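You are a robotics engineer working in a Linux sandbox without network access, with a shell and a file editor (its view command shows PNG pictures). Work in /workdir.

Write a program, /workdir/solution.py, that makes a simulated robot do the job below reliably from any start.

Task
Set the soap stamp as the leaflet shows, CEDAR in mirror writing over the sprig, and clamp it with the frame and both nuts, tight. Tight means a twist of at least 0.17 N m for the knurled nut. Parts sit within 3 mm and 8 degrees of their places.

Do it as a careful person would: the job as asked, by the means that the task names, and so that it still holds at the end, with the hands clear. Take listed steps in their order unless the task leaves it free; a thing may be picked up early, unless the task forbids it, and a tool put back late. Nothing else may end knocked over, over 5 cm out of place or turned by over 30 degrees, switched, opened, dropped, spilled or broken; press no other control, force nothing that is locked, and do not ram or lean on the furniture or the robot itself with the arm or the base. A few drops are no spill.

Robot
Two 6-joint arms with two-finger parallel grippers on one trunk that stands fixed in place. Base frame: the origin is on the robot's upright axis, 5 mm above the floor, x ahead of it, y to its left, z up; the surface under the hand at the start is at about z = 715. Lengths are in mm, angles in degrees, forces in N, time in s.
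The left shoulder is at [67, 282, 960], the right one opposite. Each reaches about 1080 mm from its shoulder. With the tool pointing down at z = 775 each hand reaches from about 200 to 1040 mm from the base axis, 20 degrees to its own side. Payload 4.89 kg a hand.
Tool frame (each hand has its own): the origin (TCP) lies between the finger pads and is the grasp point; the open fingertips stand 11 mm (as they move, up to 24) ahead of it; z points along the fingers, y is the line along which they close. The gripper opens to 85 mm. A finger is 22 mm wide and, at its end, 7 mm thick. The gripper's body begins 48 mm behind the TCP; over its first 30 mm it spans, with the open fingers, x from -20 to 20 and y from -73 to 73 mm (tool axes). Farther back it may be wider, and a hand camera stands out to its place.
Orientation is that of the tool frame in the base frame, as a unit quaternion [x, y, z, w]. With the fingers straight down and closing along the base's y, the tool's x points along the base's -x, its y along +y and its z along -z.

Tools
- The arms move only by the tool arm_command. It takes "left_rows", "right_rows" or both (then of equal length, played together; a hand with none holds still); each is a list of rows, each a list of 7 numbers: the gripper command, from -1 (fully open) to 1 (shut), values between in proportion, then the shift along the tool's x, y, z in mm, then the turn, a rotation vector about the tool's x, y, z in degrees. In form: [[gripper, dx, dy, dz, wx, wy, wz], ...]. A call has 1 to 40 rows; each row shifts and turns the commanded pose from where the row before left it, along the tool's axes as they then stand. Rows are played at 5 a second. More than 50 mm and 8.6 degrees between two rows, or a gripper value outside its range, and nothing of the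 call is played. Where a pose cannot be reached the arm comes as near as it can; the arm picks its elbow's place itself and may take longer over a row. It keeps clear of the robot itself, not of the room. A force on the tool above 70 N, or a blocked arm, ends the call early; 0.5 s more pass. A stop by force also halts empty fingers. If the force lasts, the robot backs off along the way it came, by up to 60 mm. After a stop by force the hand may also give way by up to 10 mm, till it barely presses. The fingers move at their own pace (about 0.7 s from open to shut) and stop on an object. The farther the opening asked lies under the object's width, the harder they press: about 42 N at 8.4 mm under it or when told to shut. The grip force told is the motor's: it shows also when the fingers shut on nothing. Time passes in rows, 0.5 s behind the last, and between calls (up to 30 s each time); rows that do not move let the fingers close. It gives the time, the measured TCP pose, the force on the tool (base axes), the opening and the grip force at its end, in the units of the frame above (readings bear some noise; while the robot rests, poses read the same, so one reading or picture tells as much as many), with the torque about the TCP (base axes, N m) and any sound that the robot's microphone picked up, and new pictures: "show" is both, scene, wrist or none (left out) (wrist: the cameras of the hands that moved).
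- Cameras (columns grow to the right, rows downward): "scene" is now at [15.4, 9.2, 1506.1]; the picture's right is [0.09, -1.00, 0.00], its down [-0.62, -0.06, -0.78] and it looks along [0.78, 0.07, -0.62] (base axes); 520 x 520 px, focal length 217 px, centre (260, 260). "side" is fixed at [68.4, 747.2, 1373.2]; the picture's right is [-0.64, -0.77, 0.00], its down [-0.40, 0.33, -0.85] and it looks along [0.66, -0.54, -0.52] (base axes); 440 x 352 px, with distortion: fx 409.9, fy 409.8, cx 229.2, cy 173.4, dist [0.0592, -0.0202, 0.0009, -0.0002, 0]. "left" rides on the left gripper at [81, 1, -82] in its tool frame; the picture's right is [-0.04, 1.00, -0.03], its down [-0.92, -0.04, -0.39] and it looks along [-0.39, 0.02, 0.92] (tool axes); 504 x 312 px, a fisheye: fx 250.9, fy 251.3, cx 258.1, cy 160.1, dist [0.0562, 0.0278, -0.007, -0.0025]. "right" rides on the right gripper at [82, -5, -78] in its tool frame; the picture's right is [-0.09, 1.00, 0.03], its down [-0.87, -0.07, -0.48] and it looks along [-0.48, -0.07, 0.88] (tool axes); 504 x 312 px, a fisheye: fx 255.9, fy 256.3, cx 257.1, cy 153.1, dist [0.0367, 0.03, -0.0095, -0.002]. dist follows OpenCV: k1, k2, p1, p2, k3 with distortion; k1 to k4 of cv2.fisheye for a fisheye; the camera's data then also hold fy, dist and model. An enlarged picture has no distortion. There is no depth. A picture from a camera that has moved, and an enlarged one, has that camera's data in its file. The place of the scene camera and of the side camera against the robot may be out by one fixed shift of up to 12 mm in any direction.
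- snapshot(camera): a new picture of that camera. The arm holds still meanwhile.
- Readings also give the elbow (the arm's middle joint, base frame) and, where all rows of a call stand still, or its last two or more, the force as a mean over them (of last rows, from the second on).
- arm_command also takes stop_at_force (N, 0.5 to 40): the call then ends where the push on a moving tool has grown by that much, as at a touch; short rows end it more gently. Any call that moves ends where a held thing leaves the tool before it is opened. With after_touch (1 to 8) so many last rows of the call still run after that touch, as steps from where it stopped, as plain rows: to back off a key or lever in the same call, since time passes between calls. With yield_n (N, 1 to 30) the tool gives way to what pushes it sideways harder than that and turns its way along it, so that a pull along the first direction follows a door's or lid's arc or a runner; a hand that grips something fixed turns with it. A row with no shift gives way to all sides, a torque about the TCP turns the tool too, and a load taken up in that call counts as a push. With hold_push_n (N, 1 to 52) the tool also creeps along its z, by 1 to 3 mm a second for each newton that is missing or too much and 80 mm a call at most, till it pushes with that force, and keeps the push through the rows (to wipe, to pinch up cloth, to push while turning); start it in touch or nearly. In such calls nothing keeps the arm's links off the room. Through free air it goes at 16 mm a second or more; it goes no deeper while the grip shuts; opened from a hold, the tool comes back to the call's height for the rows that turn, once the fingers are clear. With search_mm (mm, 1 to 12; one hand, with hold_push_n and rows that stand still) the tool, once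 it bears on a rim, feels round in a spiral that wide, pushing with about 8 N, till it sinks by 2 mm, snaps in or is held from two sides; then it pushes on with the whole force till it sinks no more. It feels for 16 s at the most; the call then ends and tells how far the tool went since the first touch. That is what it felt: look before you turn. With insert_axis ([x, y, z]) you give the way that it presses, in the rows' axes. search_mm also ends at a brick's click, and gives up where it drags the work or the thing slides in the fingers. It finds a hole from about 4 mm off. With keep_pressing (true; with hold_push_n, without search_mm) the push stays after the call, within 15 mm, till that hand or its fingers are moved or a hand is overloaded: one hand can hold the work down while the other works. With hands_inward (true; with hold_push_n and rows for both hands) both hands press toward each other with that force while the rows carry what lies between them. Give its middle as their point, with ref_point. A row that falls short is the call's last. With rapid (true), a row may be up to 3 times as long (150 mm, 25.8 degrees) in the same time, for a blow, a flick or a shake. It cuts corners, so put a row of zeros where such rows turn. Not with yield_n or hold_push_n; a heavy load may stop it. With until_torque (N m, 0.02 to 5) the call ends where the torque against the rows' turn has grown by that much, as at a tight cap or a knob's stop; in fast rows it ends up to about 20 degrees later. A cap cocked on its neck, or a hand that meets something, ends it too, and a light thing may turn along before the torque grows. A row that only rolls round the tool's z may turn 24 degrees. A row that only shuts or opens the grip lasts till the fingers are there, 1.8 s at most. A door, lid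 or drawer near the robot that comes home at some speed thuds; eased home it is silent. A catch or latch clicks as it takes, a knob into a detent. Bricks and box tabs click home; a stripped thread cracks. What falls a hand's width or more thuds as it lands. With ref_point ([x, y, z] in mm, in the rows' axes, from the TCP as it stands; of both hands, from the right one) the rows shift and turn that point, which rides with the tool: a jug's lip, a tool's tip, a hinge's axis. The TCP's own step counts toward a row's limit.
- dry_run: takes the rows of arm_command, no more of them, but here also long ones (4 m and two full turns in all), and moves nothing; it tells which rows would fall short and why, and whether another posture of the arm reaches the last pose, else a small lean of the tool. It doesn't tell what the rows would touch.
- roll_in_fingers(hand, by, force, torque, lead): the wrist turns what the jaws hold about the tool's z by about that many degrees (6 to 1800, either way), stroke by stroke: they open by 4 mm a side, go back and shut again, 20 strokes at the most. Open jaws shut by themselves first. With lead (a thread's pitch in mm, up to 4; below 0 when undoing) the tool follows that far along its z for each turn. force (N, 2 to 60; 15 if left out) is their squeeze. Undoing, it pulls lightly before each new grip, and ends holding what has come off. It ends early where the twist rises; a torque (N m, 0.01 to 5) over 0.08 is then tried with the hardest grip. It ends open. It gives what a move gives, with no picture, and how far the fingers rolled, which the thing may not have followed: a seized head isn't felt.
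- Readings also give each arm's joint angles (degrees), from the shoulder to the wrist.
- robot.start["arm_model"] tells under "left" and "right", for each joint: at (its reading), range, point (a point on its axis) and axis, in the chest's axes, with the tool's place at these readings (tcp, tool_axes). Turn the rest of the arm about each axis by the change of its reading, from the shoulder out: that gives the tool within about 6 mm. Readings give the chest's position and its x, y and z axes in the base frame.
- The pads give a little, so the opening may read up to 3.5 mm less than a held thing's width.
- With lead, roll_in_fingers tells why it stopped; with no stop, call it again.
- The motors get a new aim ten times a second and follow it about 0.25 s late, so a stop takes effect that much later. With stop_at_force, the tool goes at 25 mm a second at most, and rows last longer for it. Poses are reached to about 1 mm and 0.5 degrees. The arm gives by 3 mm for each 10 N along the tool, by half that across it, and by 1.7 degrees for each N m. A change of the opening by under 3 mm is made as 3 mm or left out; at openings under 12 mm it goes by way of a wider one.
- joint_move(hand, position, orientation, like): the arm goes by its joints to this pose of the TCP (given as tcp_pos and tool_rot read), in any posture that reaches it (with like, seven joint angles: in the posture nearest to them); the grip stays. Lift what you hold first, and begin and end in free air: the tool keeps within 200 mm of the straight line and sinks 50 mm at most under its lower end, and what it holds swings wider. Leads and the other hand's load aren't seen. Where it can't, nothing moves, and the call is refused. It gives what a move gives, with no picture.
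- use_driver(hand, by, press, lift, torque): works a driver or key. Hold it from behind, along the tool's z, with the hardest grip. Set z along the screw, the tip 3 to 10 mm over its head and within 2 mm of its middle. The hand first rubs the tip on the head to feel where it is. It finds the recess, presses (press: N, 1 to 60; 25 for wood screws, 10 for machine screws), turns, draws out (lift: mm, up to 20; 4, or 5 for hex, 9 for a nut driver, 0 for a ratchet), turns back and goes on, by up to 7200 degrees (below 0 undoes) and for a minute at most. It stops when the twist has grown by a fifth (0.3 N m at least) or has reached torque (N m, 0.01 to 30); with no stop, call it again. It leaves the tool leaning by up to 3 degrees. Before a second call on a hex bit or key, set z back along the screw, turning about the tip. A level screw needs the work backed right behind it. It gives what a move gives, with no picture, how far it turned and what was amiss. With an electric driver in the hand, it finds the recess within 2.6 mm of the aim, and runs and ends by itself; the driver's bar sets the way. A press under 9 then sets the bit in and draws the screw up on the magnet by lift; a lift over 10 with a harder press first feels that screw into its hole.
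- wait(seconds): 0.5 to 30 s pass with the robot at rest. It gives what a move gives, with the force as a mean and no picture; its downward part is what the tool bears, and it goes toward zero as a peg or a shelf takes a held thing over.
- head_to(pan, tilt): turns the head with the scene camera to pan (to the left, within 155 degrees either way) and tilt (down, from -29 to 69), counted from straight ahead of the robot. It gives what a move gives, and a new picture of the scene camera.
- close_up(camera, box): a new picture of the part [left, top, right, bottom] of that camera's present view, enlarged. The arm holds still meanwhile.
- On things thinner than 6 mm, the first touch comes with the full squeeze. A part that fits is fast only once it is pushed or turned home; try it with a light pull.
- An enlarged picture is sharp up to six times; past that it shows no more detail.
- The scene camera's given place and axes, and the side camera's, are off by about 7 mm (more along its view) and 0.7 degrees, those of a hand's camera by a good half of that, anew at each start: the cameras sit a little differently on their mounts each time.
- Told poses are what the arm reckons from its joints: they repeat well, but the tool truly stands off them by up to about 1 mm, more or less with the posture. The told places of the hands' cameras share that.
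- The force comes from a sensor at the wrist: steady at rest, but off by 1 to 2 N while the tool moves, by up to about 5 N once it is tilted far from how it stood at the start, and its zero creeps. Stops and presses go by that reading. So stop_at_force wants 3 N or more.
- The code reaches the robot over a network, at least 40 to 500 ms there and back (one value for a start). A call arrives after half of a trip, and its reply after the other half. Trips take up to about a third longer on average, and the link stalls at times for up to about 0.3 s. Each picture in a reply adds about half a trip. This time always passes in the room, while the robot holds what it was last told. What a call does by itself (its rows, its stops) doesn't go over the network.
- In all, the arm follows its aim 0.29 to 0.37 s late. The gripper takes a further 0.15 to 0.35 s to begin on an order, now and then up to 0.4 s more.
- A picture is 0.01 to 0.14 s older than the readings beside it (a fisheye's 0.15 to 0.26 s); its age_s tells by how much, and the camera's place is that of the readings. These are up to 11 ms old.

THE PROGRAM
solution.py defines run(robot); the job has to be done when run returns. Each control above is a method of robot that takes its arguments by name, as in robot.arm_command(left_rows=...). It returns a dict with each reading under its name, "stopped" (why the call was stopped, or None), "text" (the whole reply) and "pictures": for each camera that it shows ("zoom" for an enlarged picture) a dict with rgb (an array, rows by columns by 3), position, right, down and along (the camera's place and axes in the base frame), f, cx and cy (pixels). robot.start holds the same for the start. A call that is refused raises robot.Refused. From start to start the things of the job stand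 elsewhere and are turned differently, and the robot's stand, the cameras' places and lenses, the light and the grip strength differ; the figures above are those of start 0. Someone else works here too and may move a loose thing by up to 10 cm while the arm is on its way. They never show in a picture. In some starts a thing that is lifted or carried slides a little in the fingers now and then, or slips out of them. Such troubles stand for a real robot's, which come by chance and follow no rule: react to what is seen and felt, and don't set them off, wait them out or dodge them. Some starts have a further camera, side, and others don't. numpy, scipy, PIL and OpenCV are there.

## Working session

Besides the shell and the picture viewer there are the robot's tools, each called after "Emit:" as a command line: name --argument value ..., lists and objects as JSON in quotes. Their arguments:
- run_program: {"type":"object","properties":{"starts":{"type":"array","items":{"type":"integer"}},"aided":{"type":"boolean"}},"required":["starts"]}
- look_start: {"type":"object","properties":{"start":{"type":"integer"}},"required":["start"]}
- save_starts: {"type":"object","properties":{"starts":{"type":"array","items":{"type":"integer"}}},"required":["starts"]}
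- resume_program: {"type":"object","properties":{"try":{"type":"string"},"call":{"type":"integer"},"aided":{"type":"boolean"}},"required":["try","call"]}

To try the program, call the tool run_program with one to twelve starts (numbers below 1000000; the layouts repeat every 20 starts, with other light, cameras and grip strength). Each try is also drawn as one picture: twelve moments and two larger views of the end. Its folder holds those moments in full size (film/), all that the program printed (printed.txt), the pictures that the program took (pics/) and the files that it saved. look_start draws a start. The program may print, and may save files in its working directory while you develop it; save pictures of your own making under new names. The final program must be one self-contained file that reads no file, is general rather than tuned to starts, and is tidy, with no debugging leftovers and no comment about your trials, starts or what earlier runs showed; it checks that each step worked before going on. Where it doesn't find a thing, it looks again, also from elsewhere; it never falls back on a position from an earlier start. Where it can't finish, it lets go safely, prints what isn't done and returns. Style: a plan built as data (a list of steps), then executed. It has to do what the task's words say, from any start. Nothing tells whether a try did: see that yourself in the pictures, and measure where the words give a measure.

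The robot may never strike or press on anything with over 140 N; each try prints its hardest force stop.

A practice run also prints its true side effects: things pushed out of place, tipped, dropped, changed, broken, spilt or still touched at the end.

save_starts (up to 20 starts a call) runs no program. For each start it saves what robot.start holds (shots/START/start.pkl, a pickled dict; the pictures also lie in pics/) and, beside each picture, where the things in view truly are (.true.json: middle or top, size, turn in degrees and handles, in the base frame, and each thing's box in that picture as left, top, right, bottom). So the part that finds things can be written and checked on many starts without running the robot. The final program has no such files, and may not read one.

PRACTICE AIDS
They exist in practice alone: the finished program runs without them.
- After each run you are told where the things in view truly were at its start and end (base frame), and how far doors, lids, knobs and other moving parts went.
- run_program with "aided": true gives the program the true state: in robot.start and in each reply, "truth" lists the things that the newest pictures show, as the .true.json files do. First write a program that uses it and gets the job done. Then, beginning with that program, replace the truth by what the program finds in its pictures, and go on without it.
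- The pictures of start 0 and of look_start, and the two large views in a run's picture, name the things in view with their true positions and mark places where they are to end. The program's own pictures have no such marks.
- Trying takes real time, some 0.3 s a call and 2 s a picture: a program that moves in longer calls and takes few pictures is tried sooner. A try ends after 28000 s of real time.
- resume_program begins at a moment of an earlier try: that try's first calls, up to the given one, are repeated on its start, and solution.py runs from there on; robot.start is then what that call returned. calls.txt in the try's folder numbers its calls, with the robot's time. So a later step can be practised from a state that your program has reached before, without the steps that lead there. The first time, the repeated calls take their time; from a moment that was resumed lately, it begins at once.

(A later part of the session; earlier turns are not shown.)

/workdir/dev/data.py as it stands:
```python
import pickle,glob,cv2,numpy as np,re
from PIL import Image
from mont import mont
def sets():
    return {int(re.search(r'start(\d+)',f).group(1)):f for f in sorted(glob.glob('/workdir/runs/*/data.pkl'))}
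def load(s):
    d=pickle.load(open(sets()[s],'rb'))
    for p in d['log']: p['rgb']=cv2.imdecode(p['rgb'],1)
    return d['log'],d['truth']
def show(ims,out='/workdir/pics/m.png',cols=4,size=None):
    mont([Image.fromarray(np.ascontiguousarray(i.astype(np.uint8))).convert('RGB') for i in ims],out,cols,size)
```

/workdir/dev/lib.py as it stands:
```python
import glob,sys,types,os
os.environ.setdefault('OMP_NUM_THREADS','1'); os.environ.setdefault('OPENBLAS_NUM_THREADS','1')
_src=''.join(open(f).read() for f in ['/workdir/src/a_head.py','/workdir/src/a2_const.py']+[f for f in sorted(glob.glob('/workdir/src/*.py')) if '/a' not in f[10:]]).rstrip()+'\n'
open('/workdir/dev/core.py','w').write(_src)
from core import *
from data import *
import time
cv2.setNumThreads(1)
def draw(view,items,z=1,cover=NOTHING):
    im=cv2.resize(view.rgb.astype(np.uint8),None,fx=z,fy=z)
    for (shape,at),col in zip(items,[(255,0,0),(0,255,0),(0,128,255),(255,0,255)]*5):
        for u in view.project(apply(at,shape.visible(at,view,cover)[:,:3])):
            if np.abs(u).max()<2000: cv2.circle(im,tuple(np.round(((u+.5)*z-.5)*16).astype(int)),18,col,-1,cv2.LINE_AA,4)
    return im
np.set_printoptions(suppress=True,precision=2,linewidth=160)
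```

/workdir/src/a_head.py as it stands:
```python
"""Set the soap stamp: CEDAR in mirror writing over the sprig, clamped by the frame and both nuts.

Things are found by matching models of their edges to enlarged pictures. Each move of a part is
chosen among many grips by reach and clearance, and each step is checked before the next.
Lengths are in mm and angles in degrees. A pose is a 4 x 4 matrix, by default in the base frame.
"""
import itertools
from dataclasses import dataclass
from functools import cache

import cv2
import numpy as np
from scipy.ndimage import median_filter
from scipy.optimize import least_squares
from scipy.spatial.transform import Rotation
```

```bash
cd /workdir; cat src/d_vision.py; cat dev/ev.py dev/edit.py
```

```text
# ---------------------------------------------------------------- pictures

DIRECTIONS = 12


def camera_pose(picture):
    axes = np.column_stack([picture["right"], picture["down"], picture["along"]])
    return pose(Rotation.from_matrix(axes).as_matrix(), picture["position"])


def picture_box(lens, camera, points, margin):
    """The part of a camera's full picture that shows the points and a margin around them."""
    seen = np.atleast_2d(apply(inverse(camera), points))
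    flat = seen[:, :2] / np.maximum(seen[:, 2:], 20)
    low, high = flat.min(0), flat.max(0)
    half = (high - low).max() / 2 + margin / max(seen[:, 2].mean(), 20)
    rim = (low + high) / 2 + half * np.array([[-1, 0], [1, 0], [0, -1], [0, 1]])
    if lens.get("model") == "fisheye":
        rim = cv2.fisheye.distortPoints(rim[None], np.eye(3), np.array(lens["dist"], float))[0]
    rim = rim * lens["f"] + [lens["cx"], lens["cy"]]
    size = np.array(lens["rgb"].shape[1::-1])
    return np.r_[np.clip(rim.min(0), 0, size - 30), np.clip(rim.max(0), 30, size)].tolist()


def blur(image, sigma):
    return cv2.GaussianBlur(image, (0, 0), sigma)


def sample(image, pixels, how=cv2.INTER_LINEAR):
    pixels = pixels.astype(np.float32)
    return cv2.remap(image, pixels[..., 0], pixels[..., 1], how, borderMode=cv2.BORDER_CONSTANT)


def slopes(image):
    return [cv2.Scharr(image, -1, *order, scale=1 / 32) for order in ((1, 0), (0, 1))]


def evidence(strength):
    """Maps an edge's strength, in units of the grain, to a vote between 0 and 1."""
    return 1 - np.exp(-np.maximum(strength - 0.7, 0) / 3)


class View:
    """An enlarged, undistorted picture with the pose of its camera."""

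    def __init__(self, picture, camera_error):
        self.told = camera_pose(picture)
        self.camera = self.told @ camera_error
        self.focal, self.centre = picture["f"], np.array([picture["cx"], picture["cy"]])
        self.rgb = blur(picture["rgb"].astype(np.float32), 0.7)
        self.size = np.array(self.rgb.shape[1::-1])
        red, green, blue = np.moveaxis(self.rgb, 2, 0)
        grey = (red + green + blue) / 3
        light = blur(grey, 4)[..., None] + 40
        opponents = np.dstack([grey, red - green, green - blue])
        fine = [slope / light for slope in slopes(opponents)]
        grain = np.median(np.hypot(*fine), axis=(0, 1)) + np.float32([0.004, 0.002, 0.002])
        self.slopes = [slope / grain for slope in fine]
        self.shading = length(np.hypot(*slopes(blur(opponents, 3.5))) / light / grain)
        self.maps = {}

    @property
    def eye(self):
        return self.camera[:3, 3]

    def pixels(self, seen):
        return seen[..., :2] / np.maximum(seen[..., 2:], 1) * self.focal + self.centre

    def project(self, points):
        return self.pixels(apply(inverse(self.camera), points))

    def shows(self, pixels, border=4):
        return ((pixels > border) & (pixels < self.size - 1 - border)).all(-1)

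    def magnification(self, point):
        return self.focal / max(apply(inverse(self.camera), point)[2], 20)

    def trace(self, edges, in_camera):
        """Pixels and unit normals of edge samples."""
        pixels = self.pixels(apply(in_camera, edges[:, :3]))
        ahead = self.pixels(apply(in_camera, edges[:, :3] + 0.1 * edges[:, 3:]))
        return pixels, unit(ahead - pixels)[:, ::-1] * [1, -1]

    def nearest_edges(self, pixels, normals, reach):
        """For each sample, the offset along its normal to the likeliest edge, and that edge's vote."""
        offsets = np.arange(-2.5 * reach - 1, 2.5 * reach + 1.1, max(0.25, reach / 20))
        spots = pixels[:, None] + offsets[None, :, None] * normals[:, None]
        along = normals[:, None, ::-1] * [1, -1]
        across, down = (sum(sample(slope, spots + step * along, cv2.INTER_CUBIC) for step in (-2, 0, 2)) / 3
                        for slope in self.slopes)
        strength = crispness(across, down, normals[:, None, None, 0], normals[:, None, None, 1],
                             sample(self.shading, spots))
        peak = (strength >= np.roll(strength, 1, 1)) & (strength > np.roll(strength, -1, 1))
        merit = peak * np.maximum(strength, 0) ** 0.6 * np.exp(-0.5 * (offsets / reach) ** 2)
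        best = merit.argmax(1)
        return offsets[best], evidence((strength * peak)[np.arange(len(best)), best])

    def edge_maps(self, cell):
        """Votes for an edge of each direction nearby, on a grid of cells so many pixels wide."""
        if cell in self.maps:
            return self.maps[cell]
        maps = []
        spread = cv2.getStructuringElement(cv2.MORPH_ELLIPSE, (2 * int(cell * 0.7) + 1,) * 2)
        for angle in np.arange(DIRECTIONS, dtype=np.float32) * np.pi / DIRECTIONS:
            votes = blur(evidence(crispness(*self.slopes, np.cos(angle), np.sin(angle), self.shading)), 1)
            votes = cv2.resize(cv2.dilate(votes, spread), None, fx=1 / cell, fy=1 / cell,
                               interpolation=cv2.INTER_AREA)
            maps.append(blur(votes, 0.7) - 0.8 * blur(votes, 4))
        return self.maps.setdefault(cell, np.array(maps, np.float32))

    def brass(self, zoom):
        """How much each pixel looks like brass: yellower than its surroundings and near sharp edges."""
        yellow, blue = self.rgb[..., :2].min(2), self.rgb[..., 2]
        tint = np.clip(80 + 160 * (yellow - blue) / (yellow + 12), 0, 255)
        around = cv2.medianBlur(tint.astype(np.uint8), 2 * int(30 * zoom) + 1)
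        sharp = blur(evidence(length(np.hypot(*self.slopes)) - self.shading), 5 * zoom)
        return np.clip((tint - around) / 40, 0, 1) * np.clip((sharp - 0.1) / 0.2, 0, 1)


def crispness(across, down, cos, sin, shading):
    """Strength of a sharp edge with the given normal; soft shadows and wood grain count for little."""
    return length(across * cos + down * sin) - 0.8 * length(across * sin - down * cos) - 0.8 * shading


class Glints:
    """A map over the table of the brass that one view shows and that nothing known explains."""
    CELL, HALF = 2.0, np.array([680, 400])

    def __init__(self, view, table):
        self.table, self.eye = table, apply(inverse(table), view.eye)
        x, y = np.meshgrid(*(np.arange(-half, half, self.CELL) for half in self.HALF))
        ground = apply(table, np.dstack([x, y, 0 * x]))
        pixels = view.project(ground)
        zoom = view.magnification(ground.reshape(-1, 3)[length(pixels - view.centre).argmin()])
        brass = sample(view.brass(min(zoom, 3)), pixels)
        bands = median_filter(brass, size=(1, 55))
        self.map = np.maximum(brass - bands, 0) * np.interp(y, [170, 210, 300], [1, 0.35, 0])

    def strike(self, points):
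        """Strikes out what lies behind these points as the camera sees them."""
        rays = apply(inverse(self.table), points) - self.eye
        ground = self.eye + rays * self.eye[2] / np.maximum(-rays[:, 2:], 20)
        outline = cv2.convexHull(np.round((ground[:, :2] + self.HALF) / self.CELL).astype(np.int32))
        cv2.fillConvexPoly(self.map, outline, 0)
        cv2.polylines(self.map, [outline], True, 0, 5)

    def strongest(self):
        """The strength of the strongest glint, and points down the camera's ray to it."""
        _, strength, _, cell = cv2.minMaxLoc(cv2.GaussianBlur(self.map, (0, 0), 3.5, sigmaY=6))
        ground = np.r_[np.multiply(cell, self.CELL) - self.HALF, 0]
        return strength, apply(self.table, ground + np.outer(np.arange(100, 0, -1) / self.eye[2], self.eye - ground))


# ---------------------------------------------------------------- finding and fitting shapes

def search(shape, views, attitudes, places, grain, keep):
    """Try the shape in all attitudes at all places, which lie close together.

    Gives the best (score, pose) pairs, one for each attitude at most.
    """
    middle = places.mean(0)
    prepared = []
    for view in views:
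        cell = max(round(4 * grain * view.magnification(middle)) / 4, 1.0)
        spots = (view.project(places) + 0.5) / cell - 0.5
        corner = np.floor(spots.min(0))
        columns, rows = np.round(spots - corner).astype(int).T
        size = (rows.max() + 1, columns.max() + 1)
        padded = np.pad(view.edge_maps(cell), ((0, 0), (size[0],) * 2, (size[1],) * 2))
        windows = np.lib.stride_tricks.sliding_window_view(padded, size, axis=(1, 2))
        prepared.append((view, cell, corner + size[::-1], windows, rows * size[1] + columns))
    found = []
    for attitude in attitudes:
        at, total = shift(*middle) @ attitude, 0
        for view, cell, corner, windows, spots in prepared:
            pixels, normals = view.trace(shape.visible(at, view), inverse(view.camera) @ at)
            columns, rows = np.round((pixels - view.project(middle)) / cell + corner).astype(int).T
            direction = np.round(heading(normals.T) / 180 * DIRECTIONS).astype(int) % DIRECTIONS
            votes = windows[direction, np.clip(rows, 0, windows.shape[1] - 1),
                            np.clip(columns, 0, windows.shape[2] - 1)]
            total = total + votes.mean(0).ravel()[spots] / len(views)
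        found.append((total.max(), shift(*places[total.argmax()]) @ attitude))
    return sorted(found, key=lambda item: -item[0])[:keep]


def grid(middle, reach, step):
    axes = [np.arange(-(r // step), r // step + 1) * step for r in reach]
    return np.stack(np.meshgrid(*axes), -1).reshape(-1, 3) + middle


def adjust(views, edges_in, in_camera, spreads, reaches):
    """Pull edge samples onto the pictures' edges by varying some parameters around zero.

    edges_in(values, view) gives the visible samples and in_camera(values, view) their transform.
    Gives the values and, for each view, the share of the samples that lie on an edge.
    """
    spreads = np.array(spreads, float)
    values = np.zeros(len(spreads))
    probes = np.diag(np.minimum(spreads, 1) * 0.01)
    for reach in reaches:
        system, wanted, shares = [np.diag(1 / spreads)], [-values / spreads], []
        for view in views:
            edges, transform = edges_in(values, view), in_camera(values, view)
            edges = edges[view.shows(view.trace(edges, transform)[0])]
            if len(edges) < 12:
                shares.append(0.0)
                continue
            pixels, normals = view.trace(edges, transform)
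            width = max(reach * view.focal / apply(transform, edges[:, :3])[:, 2].mean(), 1.0)
            offsets, votes = view.nearest_edges(pixels, normals, width)
            shares.append(np.mean(votes * np.exp(-0.25 * (offsets / width) ** 2)))
            moved = [view.pixels(apply(in_camera(values + probe, view), edges[:, :3])) for probe in probes]
            jacobian = ((np.array(moved) - pixels) * normals).sum(2).T / probes.diagonal()
            weights = np.sqrt(votes / (1 + (1.5 * offsets / width) ** 2)) / width
            system.append(jacobian * weights[:, None])
            wanted.append(offsets * weights)
        values = values + np.linalg.lstsq(np.vstack(system), np.concatenate(wanted), rcond=None)[0]
    return values, np.array(shares)


def narrowing(first, last=0.35):
    return [*np.geomspace(first, last, int(np.log(first / last) * 4) + 2), last, last]


def fit(shape, at, views, reach, spreads=(10, 10, 10, 20, 20, 20), cover=NOTHING, axes=np.eye(4)):
    """Refine a pose; spreads tell how far it may be off along and about the given axes.

    Gives the pose and the share of its edges that the pictures confirm.
    """
    pivot = pose(axes[:3, :3], at[:3, 3])
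    rest = inverse(pivot) @ at
    values, shares = adjust(views, lambda v, view: shape.visible(pivot @ nudge(v) @ rest, view, cover),
                            lambda v, view: inverse(view.camera) @ pivot @ nudge(v) @ rest,
                            spreads, narrowing(reach))
    return pivot @ nudge(values) @ rest, shares.mean()



def locate(shapes, views, attitudes, places, grain, keep=4, **options):
    """The thing that matches the views best among these shapes, and the share of its edges seen."""
    fits = [(shape, *fit(shape, at, views, 1.2 * grain, **options)) for shape in shapes
            for _, at in search(shape, views, attitudes or RESTS[shape.kind], places, grain, keep)]
    shape, at, share = max(fits, key=lambda item: item[2])
    return Thing(shape, at), share


def scan(shape, view, attitudes, middles, reach, grain):
    """The best (score, pose) within reach of each of the middles that the view shows, best first."""
    found = [search(shape, [view], attitudes, grid(middle, (reach, reach, 0), 0.8 * grain), grain, 1)[0]
             for middle in middles if view.shows(view.project(middle))]
    return sorted(found, key=lambda item: -item[0])


def turns(tips, step):
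    """Attitudes made of each tipped pose and all turns about the upright within its period."""
    return [turn(z=angle) @ tip for tip, period in tips for angle in range(0, period, step)]


BLOCK_RESTS = turns([(turn(), 180), (turn(x=180), 180), (turn(y=90), 360), (turn(x=98), 360),
                     (turn(y=18), 360), (turn(x=18), 360), (turn(x=78), 360), (turn(y=72), 360),
                     (turn(y=108), 360)], 6)
RESTS = {"letter": BLOCK_RESTS, "sprig": BLOCK_RESTS,
         "nut": turns([(turn(), 1), (turn(x=90), 180), (turn(x=18), 360), (turn(x=40), 360)], 10),
         "frame": turns([(turn(), 180), (turn(y=5), 360), (turn(x=12), 360)], 2)}
ANY_WAY = [pose(axes) for axes in Rotation.random(5000, random_state=0).as_matrix()]


def around(at, spread, step):
    """Level attitudes whose heading lies near that of a pose."""
    return [turn(z=heading(at[:3, 0]) + angle) for angle in np.arange(-spread, spread + 1, step)]


def settled(thing):
    """The thing's pose with the noise taken out where it lies flat; a nut's y is made level."""
    at = thing.at.copy()
    upright = np.abs(at[2, :3]).argmax()
    axis = at[:3, upright] * np.sign(at[2, upright])
    if axis[2] > np.cos(np.radians(1 if thing.shape.kind == "frame" else 3)):
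        at[:3, :3] = turn(*np.degrees(np.cross(axis, UP)))[:3, :3] @ at[:3, :3]
    if thing.shape.kind in ("nut", "frame") and at[2, 2] < 0:
        at = at @ turn(x=180)
    return at @ turn(z=heading(at[2])) if thing.shape.kind == "nut" else at


def sign_match(name, at, scale, views, reach):
    """How well the marks on a block's face agree with a sign, from -1 to 1, and at which pose near this one."""
    cell, border = 0.2, round(reach / 0.2)
    half = np.array([112, 32] if name == "sprig" else [29, 42])
    face = grid([0, 0, FACE / cell], (*half + border, 0), 1).reshape(*2 * (half[::-1] + border) + 1, 3) * cell
    matches = []
    for view in views:
        eye = unit(apply(inverse(at), view.eye))
        drawn = np.zeros(2 * half[::-1] + 1, np.float32)
        for rise in np.linspace(0, RELIEF - FACE, 4):
            strokes = [(stroke - rise * eye[:2] / max(eye[2], 0.3)) / cell + half for stroke in SIGNS[name]]
            cv2.polylines(drawn, [stroke.round().astype(np.int32) for stroke in strokes], False, 1,
                          6 if name == "sprig" else 10)
        seen = sample(view.rgb, view.project(apply(at, face * scale)))
        yellow = seen[..., :2].mean(2) - 0.8 * seen[..., 2]
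        matches.append(-cv2.matchTemplate(yellow, blur(drawn, 1.5), cv2.TM_CCOEFF_NORMED))
    _, match, _, corner = cv2.minMaxLoc(np.mean(matches, 0))
    return match, at @ shift(*np.subtract(corner, border) * cell * scale)


def read_sign(block, scale, views, reach=0.2):
    """The block with its name and turned the right way round, where its sign is clear; else as it is."""
    names = ["sprig"] if block.shape.kind == "sprig" else [seat.name for seat in ROW]
    readings = sorted(((*sign_match(name, block.at @ turn(z=angle), scale, views, reach), name)
                       for name in names for angle in (0, 180)), key=lambda reading: -reading[0])
    match, at, name = readings[0]
    clear = tilt(at) < 45 and match > max(0.55, readings[1][0] + 0.04)
    return Thing(block.shape, at, name) if clear else block


def calibrate(sightings, height=None):
    """Solves a hand camera's mounting error, the holder's pose and its scale from views of the holder.

    The sighting that agrees least is left out. The height, where given, is the one felt by touch.
    """
    guess = levelled(sightings[0][1].at)
    lift, firmness = (0, 0.01) if height is None else (height - guess[2, 3], 100)

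    def unpack(values):
        return nudge(values[:6]), guess @ nudge([*values[6:9], 0, 0, values[9]]), 1 + values[10]

    def misfit(values, chosen):
        error, holder, scale = unpack(values)
        seen = [view.pixels(apply(inverse(view.told @ error) @ holder, HOLDER.points * scale))
                - view.project(thing.points) for view, thing in chosen]
        return np.r_[np.ravel(seen) / 6, values[:3] / 3, values[3:6] / 0.4, (values[8] - lift) * firmness]

    solutions = [least_squares(misfit, np.zeros(11), args=(chosen,))
                 for chosen in itertools.combinations(sightings, len(sightings) - 1)]
    best = min(solutions, key=lambda solution: solution.cost)
    if best.cost > 60:
        raise Mishap("the views of the holder disagree")
    return unpack(best.x)
"""python ev.py RUN ev ev ... [z=1] [crop=1] -> pics/m.png"""
from lib import *
import sys
def trace(run):
    d=pickle.load(open(sorted(glob.glob('/workdir/runs/*%s/trace.pkl'%run))[-1],'rb')); return d
def getview(d,n,cam=None):
    p=dict(d['pics'][n]); p['rgb']=cv2.imdecode(p['rgb'],1); v=View(p,p['error'])
    if cam is not None: v.camera=cam
    return v
def event(d,k):
    e=d['events'][k]
    return Shape(e['kind'],Boxes(*e['solid']),e['edges']),e['at'],[getview(d,n,c) for n,c in e['views']],Boxes(*e['cover']),e
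if __name__=='__main__':
    o=dict(a.split('=') for a in sys.argv[2:] if '=' in a)
    d=trace(sys.argv[1]); ims=[]
    for k in [a for a in sys.argv[2:] if '=' not in a]:
        if k[0]=='p': ims.append(getview(d,int(k[1:])).rgb); continue
        sh,at,views,cover,e=event(d,int(k))
        for v in views:
            if 'crop' in o:
                u=v.project(apply(at,sh.points)); c=(u.min(0)+u.max(0))/2; h=(u.max(0)-u.min(0)).max()*float(o['crop'])/2
                z=max(1,round(250/h)); im=draw(v,[(sh,at)],z,cover)
                ims.append(cv2.getRectSubPix(im,(500,500),tuple(float(x) for x in c*z)))
            else: ims.append(draw(v,[(sh,at)],1,cover))
    show(ims,cols=int(o.get('cols',4)),size=int(o.get('size',0)) or None)
def sub(f,pairs):
    f='/workdir/'+f
    s=open(f).read()
    for a,b in pairs:
        if isinstance(a,tuple):
            i=s.index(a[0]); j=s.index(a[1],i) if a[1] else len(s); s=s[:i]+b+s[j:]
        else:
            assert a in s,(f,a); s=s.replace(a,b)
    open(f,'w').write(s)
```

```bash
cd /workdir; ls runs | tail -14; for s in 11 17; do echo == $s; grep -n -E "roll|PRINT" runs/011_start$s/trace.txt | tail -22 | cut -c1-260; done
```

```text
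010_start0
010_start5
011_start1
011_start10
011_start11
011_start13
011_start17
011_start18
011_start19
011_start2
011_start3
011_start6
011_start7
011_start8
== 11
46:  40  152 PRINT done: measure the holder
176: 133  530 PRINT done: set the letter R
234: 159  644 PRINT done: set the letter A
292: 185  755 PRINT done: set the letter D
350: 211  911 PRINT done: set the letter E
406: 236 1025 PRINT done: set the letter C
457: 259 1120 PRINT done: set the sprig
507: 281 1226 PRINT done: lay the frame on
535: 296 1444     roll {'hand': 'right', 'by': 1800, 'force': 20, 'torque': 0.26, 'lead': 1} None 1040.0 [719.0, 51.8, 785.5] [-0.06, 0.06, 0.02]
536: 297 1582     roll {'hand': 'right', 'by': 1800, 'force': 20, 'torque': 0.26, 'lead': 1} None 900.0 [719.8, 51.3, 782.6] [-0.03, 0.05, 0.0]
537: 298 1651     roll {'hand': 'right', 'by': 1800, 'force': 20, 'torque': 0.26, 'lead': 1} the twist at the wrist rose to the torque asked for 242.0 [720.3, 51.8, 781.9] [0.01, 0.11, -0.02]
560: 306 1675 PRINT done: screw the left nut tight
588: 321 1833     roll {'hand': 'right', 'by': 1800, 'force': 20, 'torque': 0.26, 'lead': 1} None 1050.0 [727.0, -82.6, 784.9] [0.06, 0.07, 0.0]
589: 322 1932     roll {'hand': 'right', 'by': 1800, 'force': 20, 'torque': 0.26, 'lead': 1} None 900.0 [727.6, -82.8, 782.9] [-0.1, 0.07, 0.0]
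590: 323 2048     roll {'hand': 'right', 'by': 1800, 'force': 20, 'torque': 0.26, 'lead': 1} None 721.0 [727.8, -82.3, 783.5] [-0.09, 0.06, 0.01]
591: 324 2159     roll {'hand': 'right', 'by': 1800, 'force': 20, 'torque': 0.26, 'lead': 1} None 520.0 [727.3, -82.5, 783.4] [-0.06, 0.04, 0.0]
592: 325 2267     roll {'hand': 'right', 'by': 1800, 'force': 20, 'torque': 0.26, 'lead': 1} None 520.0 [728.3, -81.9, 783.7] [-0.13, 0.1, 0.0]
593: 326 2374     roll {'hand': 'right', 'by': 1800, 'force': 20, 'torque': 0.26, 'lead': 1} None 520.0 [727.1, -82.6, 783.7] [-0.13, 0.03, 0.01]
594: 326 2374 PRINT screw the right nut tight: the nut does not tighten
619: 334 2407 PRINT Traceback (most recent call last):
== 17
47:  40  158 PRINT done: measure the holder
175: 131  486 PRINT done: set the letter R
233: 157  592 PRINT done: set the letter A
291: 183  692 PRINT done: set the letter D
350: 210  880 PRINT done: set the letter E
407: 236  995 PRINT done: set the letter C
458: 259 1079 PRINT done: set the sprig
508: 281 1175 PRINT done: lay the frame on
536: 296 1389     roll {'hand': 'right', 'by': 1800, 'force': 20, 'torque': 0.26, 'lead': 1} None 1030.0 [727.1, 63.5, 793.9] [0.15, 0.0, -0.02]
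537: 297 1539     roll {'hand': 'right', 'by': 1800, 'force': 20, 'torque': 0.26, 'lead': 1} None 900.0 [726.8, 63.7, 792.3] [-0.03, 0.03, 0.0]
538: 298 1597     roll {'hand': 'right', 'by': 1800, 'force': 20, 'torque': 0.26, 'lead': 1} the grip shut on nothing 126.0 [727.1, 62.6, 794.8] [-0.06, 0.09, -0.03]
539: 299 1604     roll {'hand': 'right', 'by': 1800, 'force': 20, 'torque': 0.26, 'lead': 1} the jaws are shut, and hold nothing 0.0 [727.1, 62.6, 794.8] [-0.06, 0.09, -0.02]
540: 300 1611     roll {'hand': 'right', 'by': 1800, 'force': 20, 'torque': 0.26, 'lead': 1} the jaws are shut, and hold nothing 0.0 [727.1, 62.6, 794.8] [-0.06, 0.1, -0.02]
541: 301 1617     roll {'hand': 'right', 'by': 1800, 'force': 20, 'torque': 0.26, 'lead': 1} the jaws are shut, and hold nothing 0.0 [727.1, 62.6, 794.8] [-0.1, 0.12, -0.01]
542: 301 1617 PRINT screw the left nut tight: the nut does not tighten
567: 309 1655 PRINT Traceback (most recent call last):
```

```bash
cd /workdir; sed -n '509,543p' runs/011_start17/trace.txt | cut -c1-230; echo; sed -n '561,589p' runs/011_start11/trace.txt | cut -c1-230; for s in 2 3 18 19; do grep -E "roll|choose_move -> \('nut" runs/011_start$s/trace.txt | cut -c1-250 | sed "s/{.*}//"; done
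```

```text
 281 1183   choose_move -> ('nut', 'right', 'grip', array([  -0.  ,   -0.  ,  -21.82,   -0.  ,   -0.  , -160.  ]), 'merit 0.77 open +14', 'pick', array([-7.,  0., -0.,  1.]), 286, 'put', array([ 27.,  -0.,  -0., -23.]), 102) (8s)
 281 1183 take 
 282 1193     NOTE right joints allow a turn about the tool's z of: [170.0, -170.0]
 283 1194   fit take nut 0.91 moved [ 0.08 -0.04 -0.   -0.   -0.    0.  ] at [358.42  26.47 -13.8 ] ev93
 284 1196     NOTE right joints allow a turn about the tool's z of: [170.0, -170.0]
 284 1196     move set_fingers r at [358.06  26.81  48.53] err [0. 0. 0.] F [0.5 0.1 0.5] gap 38.1 
 285 1198     NOTE right joints allow a turn about the tool's z of: [170.0, -170.0]
 285 1198     move take r at [357.91  26.39  30.23] err [-0.51 -0.08  0.2 ] F [0.5 0.7 0.9] gap 38.1 
 286 1201     NOTE right joints allow a turn about the tool's z of: [170.0, -170.0]
 286 1201     move take r at [357.97  26.7    8.83] err [-0.45  0.23  0.8 ] F [ 0.5 -0.2  0.7] gap 38.1 
 287 1208     NOTE right joints allow a turn about the tool's z of: [170.0, -170.0]
 287 1208     move set_fingers r at [357.86  26.79   8.93] err [0. 0. 0.] F [ 0.4 -0.1  0.9] gap 23.2 
 288 1211     NOTE right joints allow a turn about the tool's z of: [170.0, -170.0]
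 288 1211     move take r at [357.69  26.77  11.3 ] err [-0.18  0.19  0.1 ] F [-0.1 -0.3 -0.2] gap 23.2 
 288 1211 lower_in 
 289 1221     NOTE right joints allow a turn about the tool's z of: [150.0, -190.0]
 290 1229     NOTE left joints allow a turn about the tool's z of: [120.0, -220.0]
 292 1231   fit anchor holder 0.80 moved [-0.88 -0.2  -0.07 -0.   -0.    0.06] at [-0.88 -0.2  -0.07] ev94
 292 1231   fit anchor holder 0.87 moved [-0.56  0.29  0.08 -0.   -0.    0.31] at [-0.56  0.29  0.08] ev95
 292 1231   fit sight_load nut 0.82 moved [ 0.29  0.97 -0.34 -0.05 -0.13 -0.  ] at [-67.66   0.39  36.5 ] ev96
 292 1231   locate sight_load nut 0.82 [-67.63   0.38  36.48  -0.17   0.18 -60.14] ev97
 293 1234     NOTE right joints allow a turn about the tool's z of: [150.0, -190.0]
 293 1234     move lower_in r at [-68.62   0.19  24.96] err [0.13 0.12 0.54] F [0.9 0.6 0.4] gap 23.2 
 294 1240     NOTE right joints allow a turn about the tool's z of: [150.0, -190.0]
 294 1240     move lower_in r at [-68.68  -0.25  20.37] err [-0.15 -0.11  0.44] F [-0.3  0.5  0.9] gap 22.1 
 295 1245     NOTE right joints allow a turn about the tool's z of: [150.0, -190.0]
 295 1245     move lower_in r at [-68.68  -0.2   20.37] err [-0.13 -0.21  2.14] F [-1.2 -0.2  4.3] gap 22.1 
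 296 1389     roll {'hand': 'right', 'by': 1800, 'force': 20, 'torque': 0.26, 'lead': 1} None 1030.0 [727.1, 63.5, 793.9] [0.15, 0.0, -0.02]
 297 1539     roll {'hand': 'right', 'by': 1800, 'force': 20, 'torque': 0.26, 'lead': 1} None 900.0 [726.8, 63.7, 792.3] [-0.03, 0.03, 0.0]
 298 1597     roll {'hand': 'right', 'by': 1800, 'force': 20, 'torque': 0.26, 'lead': 1} the grip shut on nothing 126.0 [727.1, 62.6, 794.8] [-0.06, 0.09, -0.03]
 299 1604     roll {'hand': 'right', 'by': 1800, 'force': 20, 'torque': 0.26, 'lead': 1} the jaws are shut, and hold nothing 0.0 [727.1, 62.6, 794.8] [-0.06, 0.09, -0.02]
 300 1611     roll {'hand': 'right', 'by': 1800, 'force': 20, 'torque': 0.26, 'lead': 1} the jaws are shut, and hold nothing 0.0 [727.1, 62.6, 794.8] [-0.06, 0.1, -0.02]
 301 1617     roll {'hand': 'right', 'by': 1800, 'force': 20, 'torque': 0.26, 'lead': 1} the jaws are shut, and hold nothing 0.0 [727.1, 62.6, 794.8] [-0.1, 0.12, -0.01]
 301 1617 PRINT screw the left nut tight: the nut does not tighten
 301 1617 recover 

 306 1679   choose_move -> ('nut', 'right', 'grip', array([  -0. ,   -0. ,  -22.6,   -0. ,   -0. , -160. ]), 'merit 0.68 open +8', 'pick', array([-13.,   0.,  -0.,   2.]), 270, 'put', array([16., -0., -0., -4.]), 179) (4s)
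 306 1679 take 
 307 1687     NOTE right joints allow a turn about the tool's z of: [170.0, -170.0]
 308 1688   fit take nut 0.92 moved [-0.58  0.14  0.   -0.   -0.    0.  ] at [415.45 -24.48 -25.03] ev103
 309 1691     NOTE right joints allow a turn about the tool's z of: [170.0, -170.0]
 309 1691     move set_fingers r at [416.04 -23.28  37.39] err [0. 0. 0.] F [0.8 0.3 0.6] gap 31.1 
 310 1694     NOTE right joints allow a turn about the tool's z of: [170.0, -170.0]
 310 1694     move take r at [415.86 -22.97  19.49] err [ 0.41  1.51 -0.08] F [0.9 0.2 0.1] gap 31.1 
 311 1697     NOTE right joints allow a turn about the tool's z of: [170.0, -170.0]
 311 1697     move take r at [416.06 -22.88  -2.71] err [ 0.61  1.6  -0.28] F [ 1.6 -0.1  0.1] gap 31.1 
 312 1701     NOTE right joints allow a turn about the tool's z of: [170.0, -170.0]
 312 1701     move set_fingers r at [416.06 -22.88  -2.61] err [0. 0. 0.] F [1.5 0.3 0.5] gap 23.2 
 313 1704     NOTE right joints allow a turn about the tool's z of: [170.0, -170.0]
 313 1704     move take r at [415.45 -23.96  -0.43] err [-0.21  0.62 -0.4 ] F [ 0.8  0.1 -0.8] gap 23.2 
 313 1704 lower_in 
 314 1712     NOTE right joints allow a turn about the tool's z of: [170.0, -170.0]
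 315 1719     NOTE left joints allow a turn about the tool's z of: [120.0, -220.0]
 317 1722   fit anchor holder 0.83 moved [-1.12  0.43  0.11  0.01  0.   -0.26] at [-1.12  0.43  0.11] ev104
 317 1722   fit anchor holder 0.88 moved [-0.48  0.63  0.06  0.    0.   -0.2 ] at [-0.48  0.63  0.06] ev105
 317 1722   fit sight_load nut 0.83 moved [ 0.96  0.25 -0.07 -0.02 -0.07  0.  ] at [67.94 -0.48 35.5 ] ev106
 317 1723   locate sight_load nut 0.84 [ 67.95  -0.49  35.49  -0.38  -0.38 -60.13] ev107
 318 1726     NOTE right joints allow a turn about the tool's z of: [170.0, -170.0]
 318 1726     move lower_in r at [67.5  0.2 23.8] err [ 0.5   0.28 -0.11] F [ 0.7 -0.1  0.3] gap 23.2 
 319 1730     NOTE right joints allow a turn about the tool's z of: [170.0, -170.0]
 319 1730     move lower_in r at [67.09  0.08 19.  ] err [ 0.1   0.2  -0.41] F [ 0.3 -0.4 -1.2] gap 23.2 
 320 1734     NOTE right joints allow a turn about the tool's z of: [170.0, -170.0]
 320 1734     move lower_in r at [67.09  0.11 18.98] err [ 0.09 -0.    1.29] F [ 0.5 -0.7  2.9] gap 23.2 
 321 1833     roll {'hand': 'right', 'by': 1800, 'force': 20, 'torque': 0.26, 'lead': 1} None 1050.0 [727.0, -82.6, 784.9] [0.06, 0.07, 0.0]
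 322 1932     roll {'hand': 'right', 'by': 1800, 'force': 20, 'torque': 0.26, 'lead': 1} None 900.0 [727.6, -82.8, 782.9] [-0.1, 0.07, 0.0]
 301 1322   choose_move -> ('nut', 'right', 'grip', array([  -0.  ,   -0.  ,  -22.53,   -0.  ,   -0.  , -100.  ]), 'merit 0.73 open +14', 'pick', array([ -6.,   0.,   0., -84.]), 185, 'put', array([17., -0., -0., -5.]), 40) (9s)
 316 1553     roll  None 1050.0 [855.1, -32.1, 784.8] [-0.06, -0.1, 0.02]
 317 1690     roll  None 900.0 [855.0, -32.2, 783.1] [-0.02, -0.16, 0.04]
 318 1734     roll  the twist at the wrist rose to the torque asked for 51.0 [855.2, -32.2, 783.6] [0.03, -0.11, 0.03]
 326 1764   choose_move -> ('nut', 'right', 'grip', array([  -0.  ,   -0.  ,  -22.53,   -0.  ,   -0.  , -180.  ]), 'merit 0.73 open +14', 'pick', array([-7.,  0., -0.,  7.]), 303, 'put', array([ 8., -0.,  0.,  4.]), 88) (5s)
 341 1935     roll  None 1060.0 [859.5, -174.8, 786.1] [-0.05, -0.09, 0.02]
 342 2035     roll  None 900.0 [858.9, -175.3, 784.9] [-0.08, -0.15, 0.03]
 343 2071     roll  the twist at the wrist rose to the torque asked for 40.0 [859.6, -175.0, 785.0] [-0.08, -0.03, 0.03]
 312 1266   choose_move -> ('nut', 'left', 'grip', array([  -0.39,   -0.68,  -22.52,   -2.09,   -1.21, -119.99]), 'merit 0.75 open +14', 'pick', array([-34.,  -2.,   0.,   0.]), 20, 'put', array([-13.,  -2.,   0.,   0.]), 69) (11s)
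 328 1497     roll  None 1050.0 [860.6, 94.5, 785.1] [0.0, 0.14, 0.01]
 329 1634     roll  None 900.0 [860.4, 95.1, 784.2] [0.07, 0.06, 0.01]
 330 1688     roll  the twist at the wrist rose to the torque asked for 118.0 [860.9, 95.1, 784.3] [0.09, 0.04, 0.03]
 338 1711   choose_move -> ('nut', 'right', 'grip', array([  -0.  ,   -0.  ,  -21.78,   -0.  ,   -0.  , -160.  ]), 'merit 0.83 open +14', 'pick', array([-5.,  0., -0., -7.]), 173, 'put', array([16., -0., -0., -9.]), 47) (4s)
 354 1879     roll  None 1040.0 [855.4, -47.9, 786.2] [-0.01, -0.06, 0.01]
 355 1978     roll  None 900.0 [855.8, -47.5, 784.3] [0.1, -0.01, 0.01]
 356 2019     roll  the twist at the wrist rose to the torque asked for 143.0 [855.1, -48.1, 783.4] [0.03, 0.03, 0.01]
 549 2143   choose_move -> ('nut', 'right', 'grip', array([  -0.  ,   -0.  ,  -21.83,   -0.  ,   -0.  , -180.  ]), 'merit 0.77 open +14', 'pick', array([-1.,  0.,  0., -9.]), 195, 'put', array([ 23.,  -0.,  -0., -10.]), 82) (7s)
 564 2314     roll  None 1040.0 [776.7, 26.4, 780.6] [0.11, 0.01, 0.03]
 565 2432     roll  None 900.0 [777.3, 26.2, 779.0] [0.14, 0.05, 0.03]
 566 2481     roll  the twist at the wrist rose to the torque asked for 83.0 [777.4, 26.3, 778.4] [0.2, 0.0, 0.01]
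 574 2506   choose_move -> ('nut', 'right', 'grip', array([  -0.  ,   -0.  ,  -21.83,   -0.  ,   -0.  , -100.  ]), 'merit 0.77 open +14', 'pick', array([-15.,   0.,  -0., -76.]), 295, 'put', array([13., -0., -0., -1.]), 140) (2s)
 589 2666     roll  None 1050.0 [782.7, -110.3, 780.2] [0.11, -0.01, 0.01]
 590 2772     roll  None 900.0 [782.5, -110.5, 778.5] [0.12, -0.03, 0.03]
 591 2814     roll  the twist at the wrist rose to the torque asked for 82.0 [783.0, -110.9, 778.8] [0.11, 0.0, 0.03]
 358 1538   choose_move -> ('nut', 'right', 'grip', array([  -0.  ,   -0.  ,  -23.33,   -0.  ,   -0.  , -120.  ]), 'merit 0.61 open +14', 'pick', array([ 3.,  0., -0., -5.]), 320, 'put', array([24., -0., -0., -9.]), 140) (8s)
 373 1749     roll  None 1040.0 [711.2, 16.8, 788.5] [-0.03, 0.01, 0.0]
 374 1891     roll  the twist at the wrist rose to the torque asked for 831.0 [711.8, 17.5, 787.1] [0.04, 0.02, 0.03]
 382 1918   choose_move -> ('nut', 'right', 'grip', array([  -0.  ,   -0.  ,  -22.58,   -0.  ,   -0.  , -140.  ]), 'merit 0.68 open +14', 'pick', array([-4.,  0., -0., -0.]), 284, 'put', array([14., -0.,  0.,  1.]), 197) (5s)
 415 2043   choose_move -> ('nut', 'right', 'grip', array([  -0.  ,   -0.  ,  -22.58,   -0.  ,   -0.  , -160.  ]), 'merit 0.68 open +14', 'pick', array([21.,  0., -0., -8.]), 246, 'put', array([14., -0.,  0.,  1.]), 197) (13s)
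 448 2174   choose_move -> ('nut', 'right', 'grip', array([  -0.  ,   -0.  ,  -22.58,   -0.  ,   -0.  , -140.  ]), 'merit 0.68 open +14', 'pick', array([21.,  0., -0.,  3.]), 247, 'put', array([14., -0.,  0.,  1.]), 197) (13s)
 481 2304   choose_move -> ('nut', 'right', 'grip', array([  -0.  ,   -0.  ,  -22.58,   -0.  ,   -0.  , -160.  ]), 'merit 0.68 open +14', 'pick', array([21.,  0., -0., -1.]), 247, 'put', array([14., -0.,  0.,  1.]), 197) (12s)
 496 2471     roll  None 1050.0 [722.6, -119.1, 788.9] [-0.01, 0.02, 0.01]
 497 2596     roll  the twist at the wrist rose to the torque asked for 806.0 [723.2, -118.8, 787.4] [-0.07, 0.06, 0.01]
```

```bash
cd /workdir; ls dev shots | tr '\n' ' '; for s in 7 13; do echo; echo == $s; grep -v NOTE runs/011_start$s/trace.txt | grep -E "calibrate|inspect frame|choose_move|PRINT|restage|inspect ->" | cut -c1-220 | head -36; done; cat dev/lib.py
```

```text
dev: base.py calib.pkl collect.py core.py data.py edit.py ev.py geo.py lib.py measure.py mont.py scene.pkl t1.py t2.py t3.py t4.py t5.py t6.py t7.py t8.py tmp_view.py trace.py  shots: 0 1 10 11 12 13 14 15 16 17 18 19 2 3 4 5 6 7 8 9 
== 7
  17   56   calibrate -> (array([-0.96, -4.2 , -0.51,  0.22,  0.08, -0.28]), array([883.43, 124.89, 747.13]), np.float64(-84.48), np.float64(0.9413)) (0s)
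  20   72   calibrate -> (array([-0.84, -5.01,  1.28,  0.23,  0.06, -0.2 ]), array([883.43, 124.91, 745.14]), np.float64(-84.56), np.float64(0.9414)) (0s)
  31  125   calibrate -> (array([-3.58, -1.4 , -4.8 ,  0.02, -0.32,  0.19]), array([884.11, 125.15, 743.87]), np.float64(-84.69), np.float64(0.9385)) (0s)
  34  148   calibrate -> (array([-3.66, -0.69, -5.79, -0.  , -0.27,  0.1 ]), array([883.73, 125.42, 745.55]), np.float64(-84.61), np.float64(0.9368)) (0s)
  40  171 PRINT done: measure the holder
  51  227   locate inspect frame 0.77 [235.42  48.07  -4.38  -0.26  -0.92 179.94] ev14
  51  227   inspect -> ('frame', 'frame', 0) (42s)
  57  258   inspect -> ('sprig', 'sprig', 17) (29s)
  65  290   inspect -> ('letter', 'C', 0) (32s)
  71  311   inspect -> ('letter', 'D', 0) (21s)
  78  334   inspect -> ('letter', 'E', 0) (24s)
  84  353   inspect -> ('nut', 'nut', 0) (19s)
  91  376   inspect -> ('letter', 'A', 0) (23s)
  98  399   inspect -> ('nut', 'nut', 0) (23s)
 105  419   inspect -> ('letter', 'R', 0) (20s)
 105  421   choose_move -> ('R', 'left', 'grip', array([ -0.  ,   0.  , -20.96,   0.  ,   0.  ,   0.  ]), 'merit 1.20 open +14', 'pick', array([ 14.,   0.,  -0., 104.]), 58, 'put', array([ -9.,  -0.,  -0., -76.]), 50) (3
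 131  511 PRINT done: set the letter R
 131  524   choose_move -> ('A', 'left', 'grip', array([ -7.41,   0.  , -19.73,   0.  ,  -2.  ,   0.  ]), 'merit 0.91 open +14', 'pick', array([ 7., -2.,  1., 26.]), 217, 'put', array([-10.,  -1.,  -2., -75.]), 45) (13s)
 157  622 PRINT done: set the letter A
 157  629   choose_move -> ('D', 'left', 'grip', array([ -7.41,   0.  , -19.73,   0.  ,  -2.  ,   0.  ]), 'merit 0.91 open +14', 'pick', array([12., -0.,  2., 82.]), 96, 'put', array([-11.,  -1.,  -2., -74.]), 40) (7s)
 183  722 PRINT done: set the letter D
 183  768   choose_move -> ('E', 'left', 'grip', array([  -7.41,   -0.  ,  -19.73,    3.14,    0.  , -179.97]), 'merit 0.91 open +14', 'pick', array([-20.,   1.,  -2.,  70.]), 55, 'put', array([-11.,  -1.,  -2., 107.]), 
 209  879 PRINT done: set the letter E
 209  888   choose_move -> ('C', 'left', 'grip', array([ -7.41,   0.  , -19.73,   0.  ,  -2.  ,   0.  ]), 'merit 0.91 open +14', 'pick', array([ 8., -1.,  1., 46.]), 39, 'put', array([-12.,  -1.,  -2., -73.]), 30) (9s)
 234  986 PRINT done: set the letter C
 234  988   choose_move -> ('sprig', 'left', 'grip', array([ -0.  ,  -0.  , -20.45,  -0.  ,   0.  , -90.  ]), 'merit 1.20 open +14', 'pick', array([-33., -13.,  11., 132.]), 69, 'put', array([-11.,  -0.,   0.,  17.]), 64
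 256 1073 PRINT done: set the sprig
 256 1075   choose_move -> None (2s)
 256 1075 restage 
 256 1084   choose_move -> None (9s)
 256 1084 PRINT lay the frame on: no grip gets at the frame
 271 1149   locate inspect frame 0.77 [235.37  47.91  -4.33  -0.25  -0.8  179.94] ev88
 271 1149   inspect -> ('frame', 'frame', 0) (23s)
 277 1168   inspect -> ('nut', 'nut', 0) (19s)
 283 1185   inspect -> ('nut', 'nut', 0) (17s)
 283 1188   choose_move -> None (3s)

== 13
  17   51   calibrate -> (array([ 1.34, -3.66, -3.96, -0.19,  0.06, -0.17]), array([902.64,  98.32, 743.13]), np.float64(-86.76), np.float64(0.927)) (0s)
  20   68   calibrate -> (array([ 1.39, -4.22, -3.3 , -0.23,  0.04, -0.12]), array([902.67,  98.22, 742.35]), np.float64(-86.81), np.float64(0.9272)) (0s)
  31  119   calibrate -> (array([-2.87,  0.6 ,  3.24,  0.34,  0.15,  0.01]), array([903.1 ,  99.45, 746.72]), np.float64(-86.78), np.float64(0.927)) (0s)
  34  140   calibrate -> (array([-3.23, -2.38,  5.96,  0.27,  0.07,  0.09]), array([903.14,  98.72, 742.81]), np.float64(-86.9), np.float64(0.9276)) (0s)
  40  159 PRINT done: measure the holder
  51  217   locate inspect frame 0.78 [220.74  64.23  -3.81   0.04  -0.13 137.14] ev14
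  51  217   inspect -> ('frame', 'frame', 0) (40s)
  57  248   inspect -> ('sprig', 'sprig', 0) (29s)
  63  280   inspect -> ('nut', 'nut', 0) (32s)
  71  312   inspect -> ('letter', 'D', 0) (32s)
  78  337   inspect -> ('nut', 'nut', 0) (25s)
  85  362   inspect -> ('letter', 'R', 0) (25s)
  91  382   inspect -> ('letter', 'A', 0) (20s)
  97  402   inspect -> ('letter', 'C', 0) (20s)
 103  423   inspect -> ('letter', 'E', 0) (21s)
 103  427   choose_move -> ('R', 'left', 'grip', array([ -0.  ,  -0.  , -23.93,  -0.  ,   0.  , -90.  ]), 'merit 1.20 open +14', 'pick', array([   1.,    0.,   -0., -157.]), 15, 'put', array([-11.,  -0.,   0.,  14.]), 21
 129  527 PRINT done: set the letter R
 129  535   choose_move -> ('A', 'left', 'grip', array([  -7.41,   -0.  ,  -19.7 ,    3.14,    0.  , -179.97]), 'merit 0.91 open +14', 'pick', array([11.,  2.,  0., -7.]), 198, 'put', array([-11.,  -0.,  -2., 104.]), 17)
 155  628 PRINT done: set the letter A
 155  637   choose_move -> ('D', 'left', 'grip', array([ -6.51,   0.  , -20.06,   0.  ,  -5.  ,   0.  ]), 'merit 0.91 open +14', 'pick', array([ 7., -5., -0., -3.]), 42, 'put', array([-11.,  -1.,  -5., -76.]), 18) (9s)
 181  730 PRINT done: set the letter D
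 181  739   choose_move -> ('E', 'left', 'grip', array([  -6.51,   -0.  ,  -20.06,    7.85,    0.  , -179.83]), 'merit 0.91 open +14', 'pick', array([ -7.,   2.,   5., -72.]), 77, 'put', array([-12.,  -1.,  -5., 105.]), 
 207  851 PRINT done: set the letter E
 207  860   choose_move -> ('C', 'left', 'grip', array([ -6.51,   0.  , -20.06,   0.  ,  -5.  ,   0.  ]), 'merit 0.91 open +14', 'pick', array([ 11.,  -1.,  -5., -75.]), 34, 'put', array([-13.,  -1.,  -5., -74.]), 8) (9s
 232  963 PRINT done: set the letter C
 232  971   choose_move -> None (8s)
 232  971 restage 
 232  976   choose_move -> ('sprig', 'right', 'grip', array([ -0.  ,   1.56, -20.42,   3.93,  -3.93,  89.94]), 'merit 1.20 open +14', 'pick', array([ 13.,  -5.,  -1., -10.]), 84, 'put', array([25., -5.,  0.,  5.]), 28) (
 245 1036     move restage r at [ -0.13 -79.05   1.17] err [-0.16 -0.23  0.15] F [ 1.   0.1 -1.8] gap 42.8 
 246 1041     move restage r at [ -0.22 -78.15  -2.63] err [-0.21  0.68  4.35] F [0.7 0.1 0.2] gap 42.8 in row 10 (right hand): FORCE as was asked; the commanded pose now lies on the row's line,
 255 1069   inspect -> ('sprig', 'sprig', 0) (23s)
 255 1071   choose_move -> ('sprig', 'left', 'grip', array([ -0.  ,  -0.  , -20.49,  -0.  ,   0.  , -90.  ]), 'merit 1.20 open +14', 'pick', array([ -14.,    0.,   -0., -136.]), 96, 'put', array([-13.,  -0.,   0.,  16.])
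 278 1163 PRINT done: set the sprig
 278 1167   choose_move -> None (4s)
 278 1167 restage 
 278 1201   choose_move -> None (34s)
import glob,sys,types,os
os.environ.setdefault('OMP_NUM_THREADS','1'); os.environ.setdefault('OPENBLAS_NUM_THREADS','1')
_src=''.join(open(f).read() for f in ['/workdir/src/a_head.py','/workdir/src/a2_const.py']+[f for f in sorted(glob.glob('/workdir/src/*.py')) if '/a' not in f[10:]]).rstrip()+'\n'
open('/workdir/dev/core.py','w').write(_src)
from core import *
from data import *
import time
cv2.setNumThreads(1)
def draw(view,items,z=1,cover=NOTHING):
    im=cv2.resize(view.rgb.astype(np.uint8),None,fx=z,fy=z)
    for (shape,at),col in zip(items,[(255,0,0),(0,255,0),(0,128,255),(255,0,255)]*5):
        for u in view.project(apply(at,shape.visible(at,view,cover)[:,:3])):
            if np.abs(u).max()<2000: cv2.circle(im,tuple(np.round(((u+.5)*z-.5)*16).astype(int)),18,col,-1,cv2.LINE_AA,4)
    return im
np.set_printoptions(suppress=True,precision=2,linewidth=160)
```

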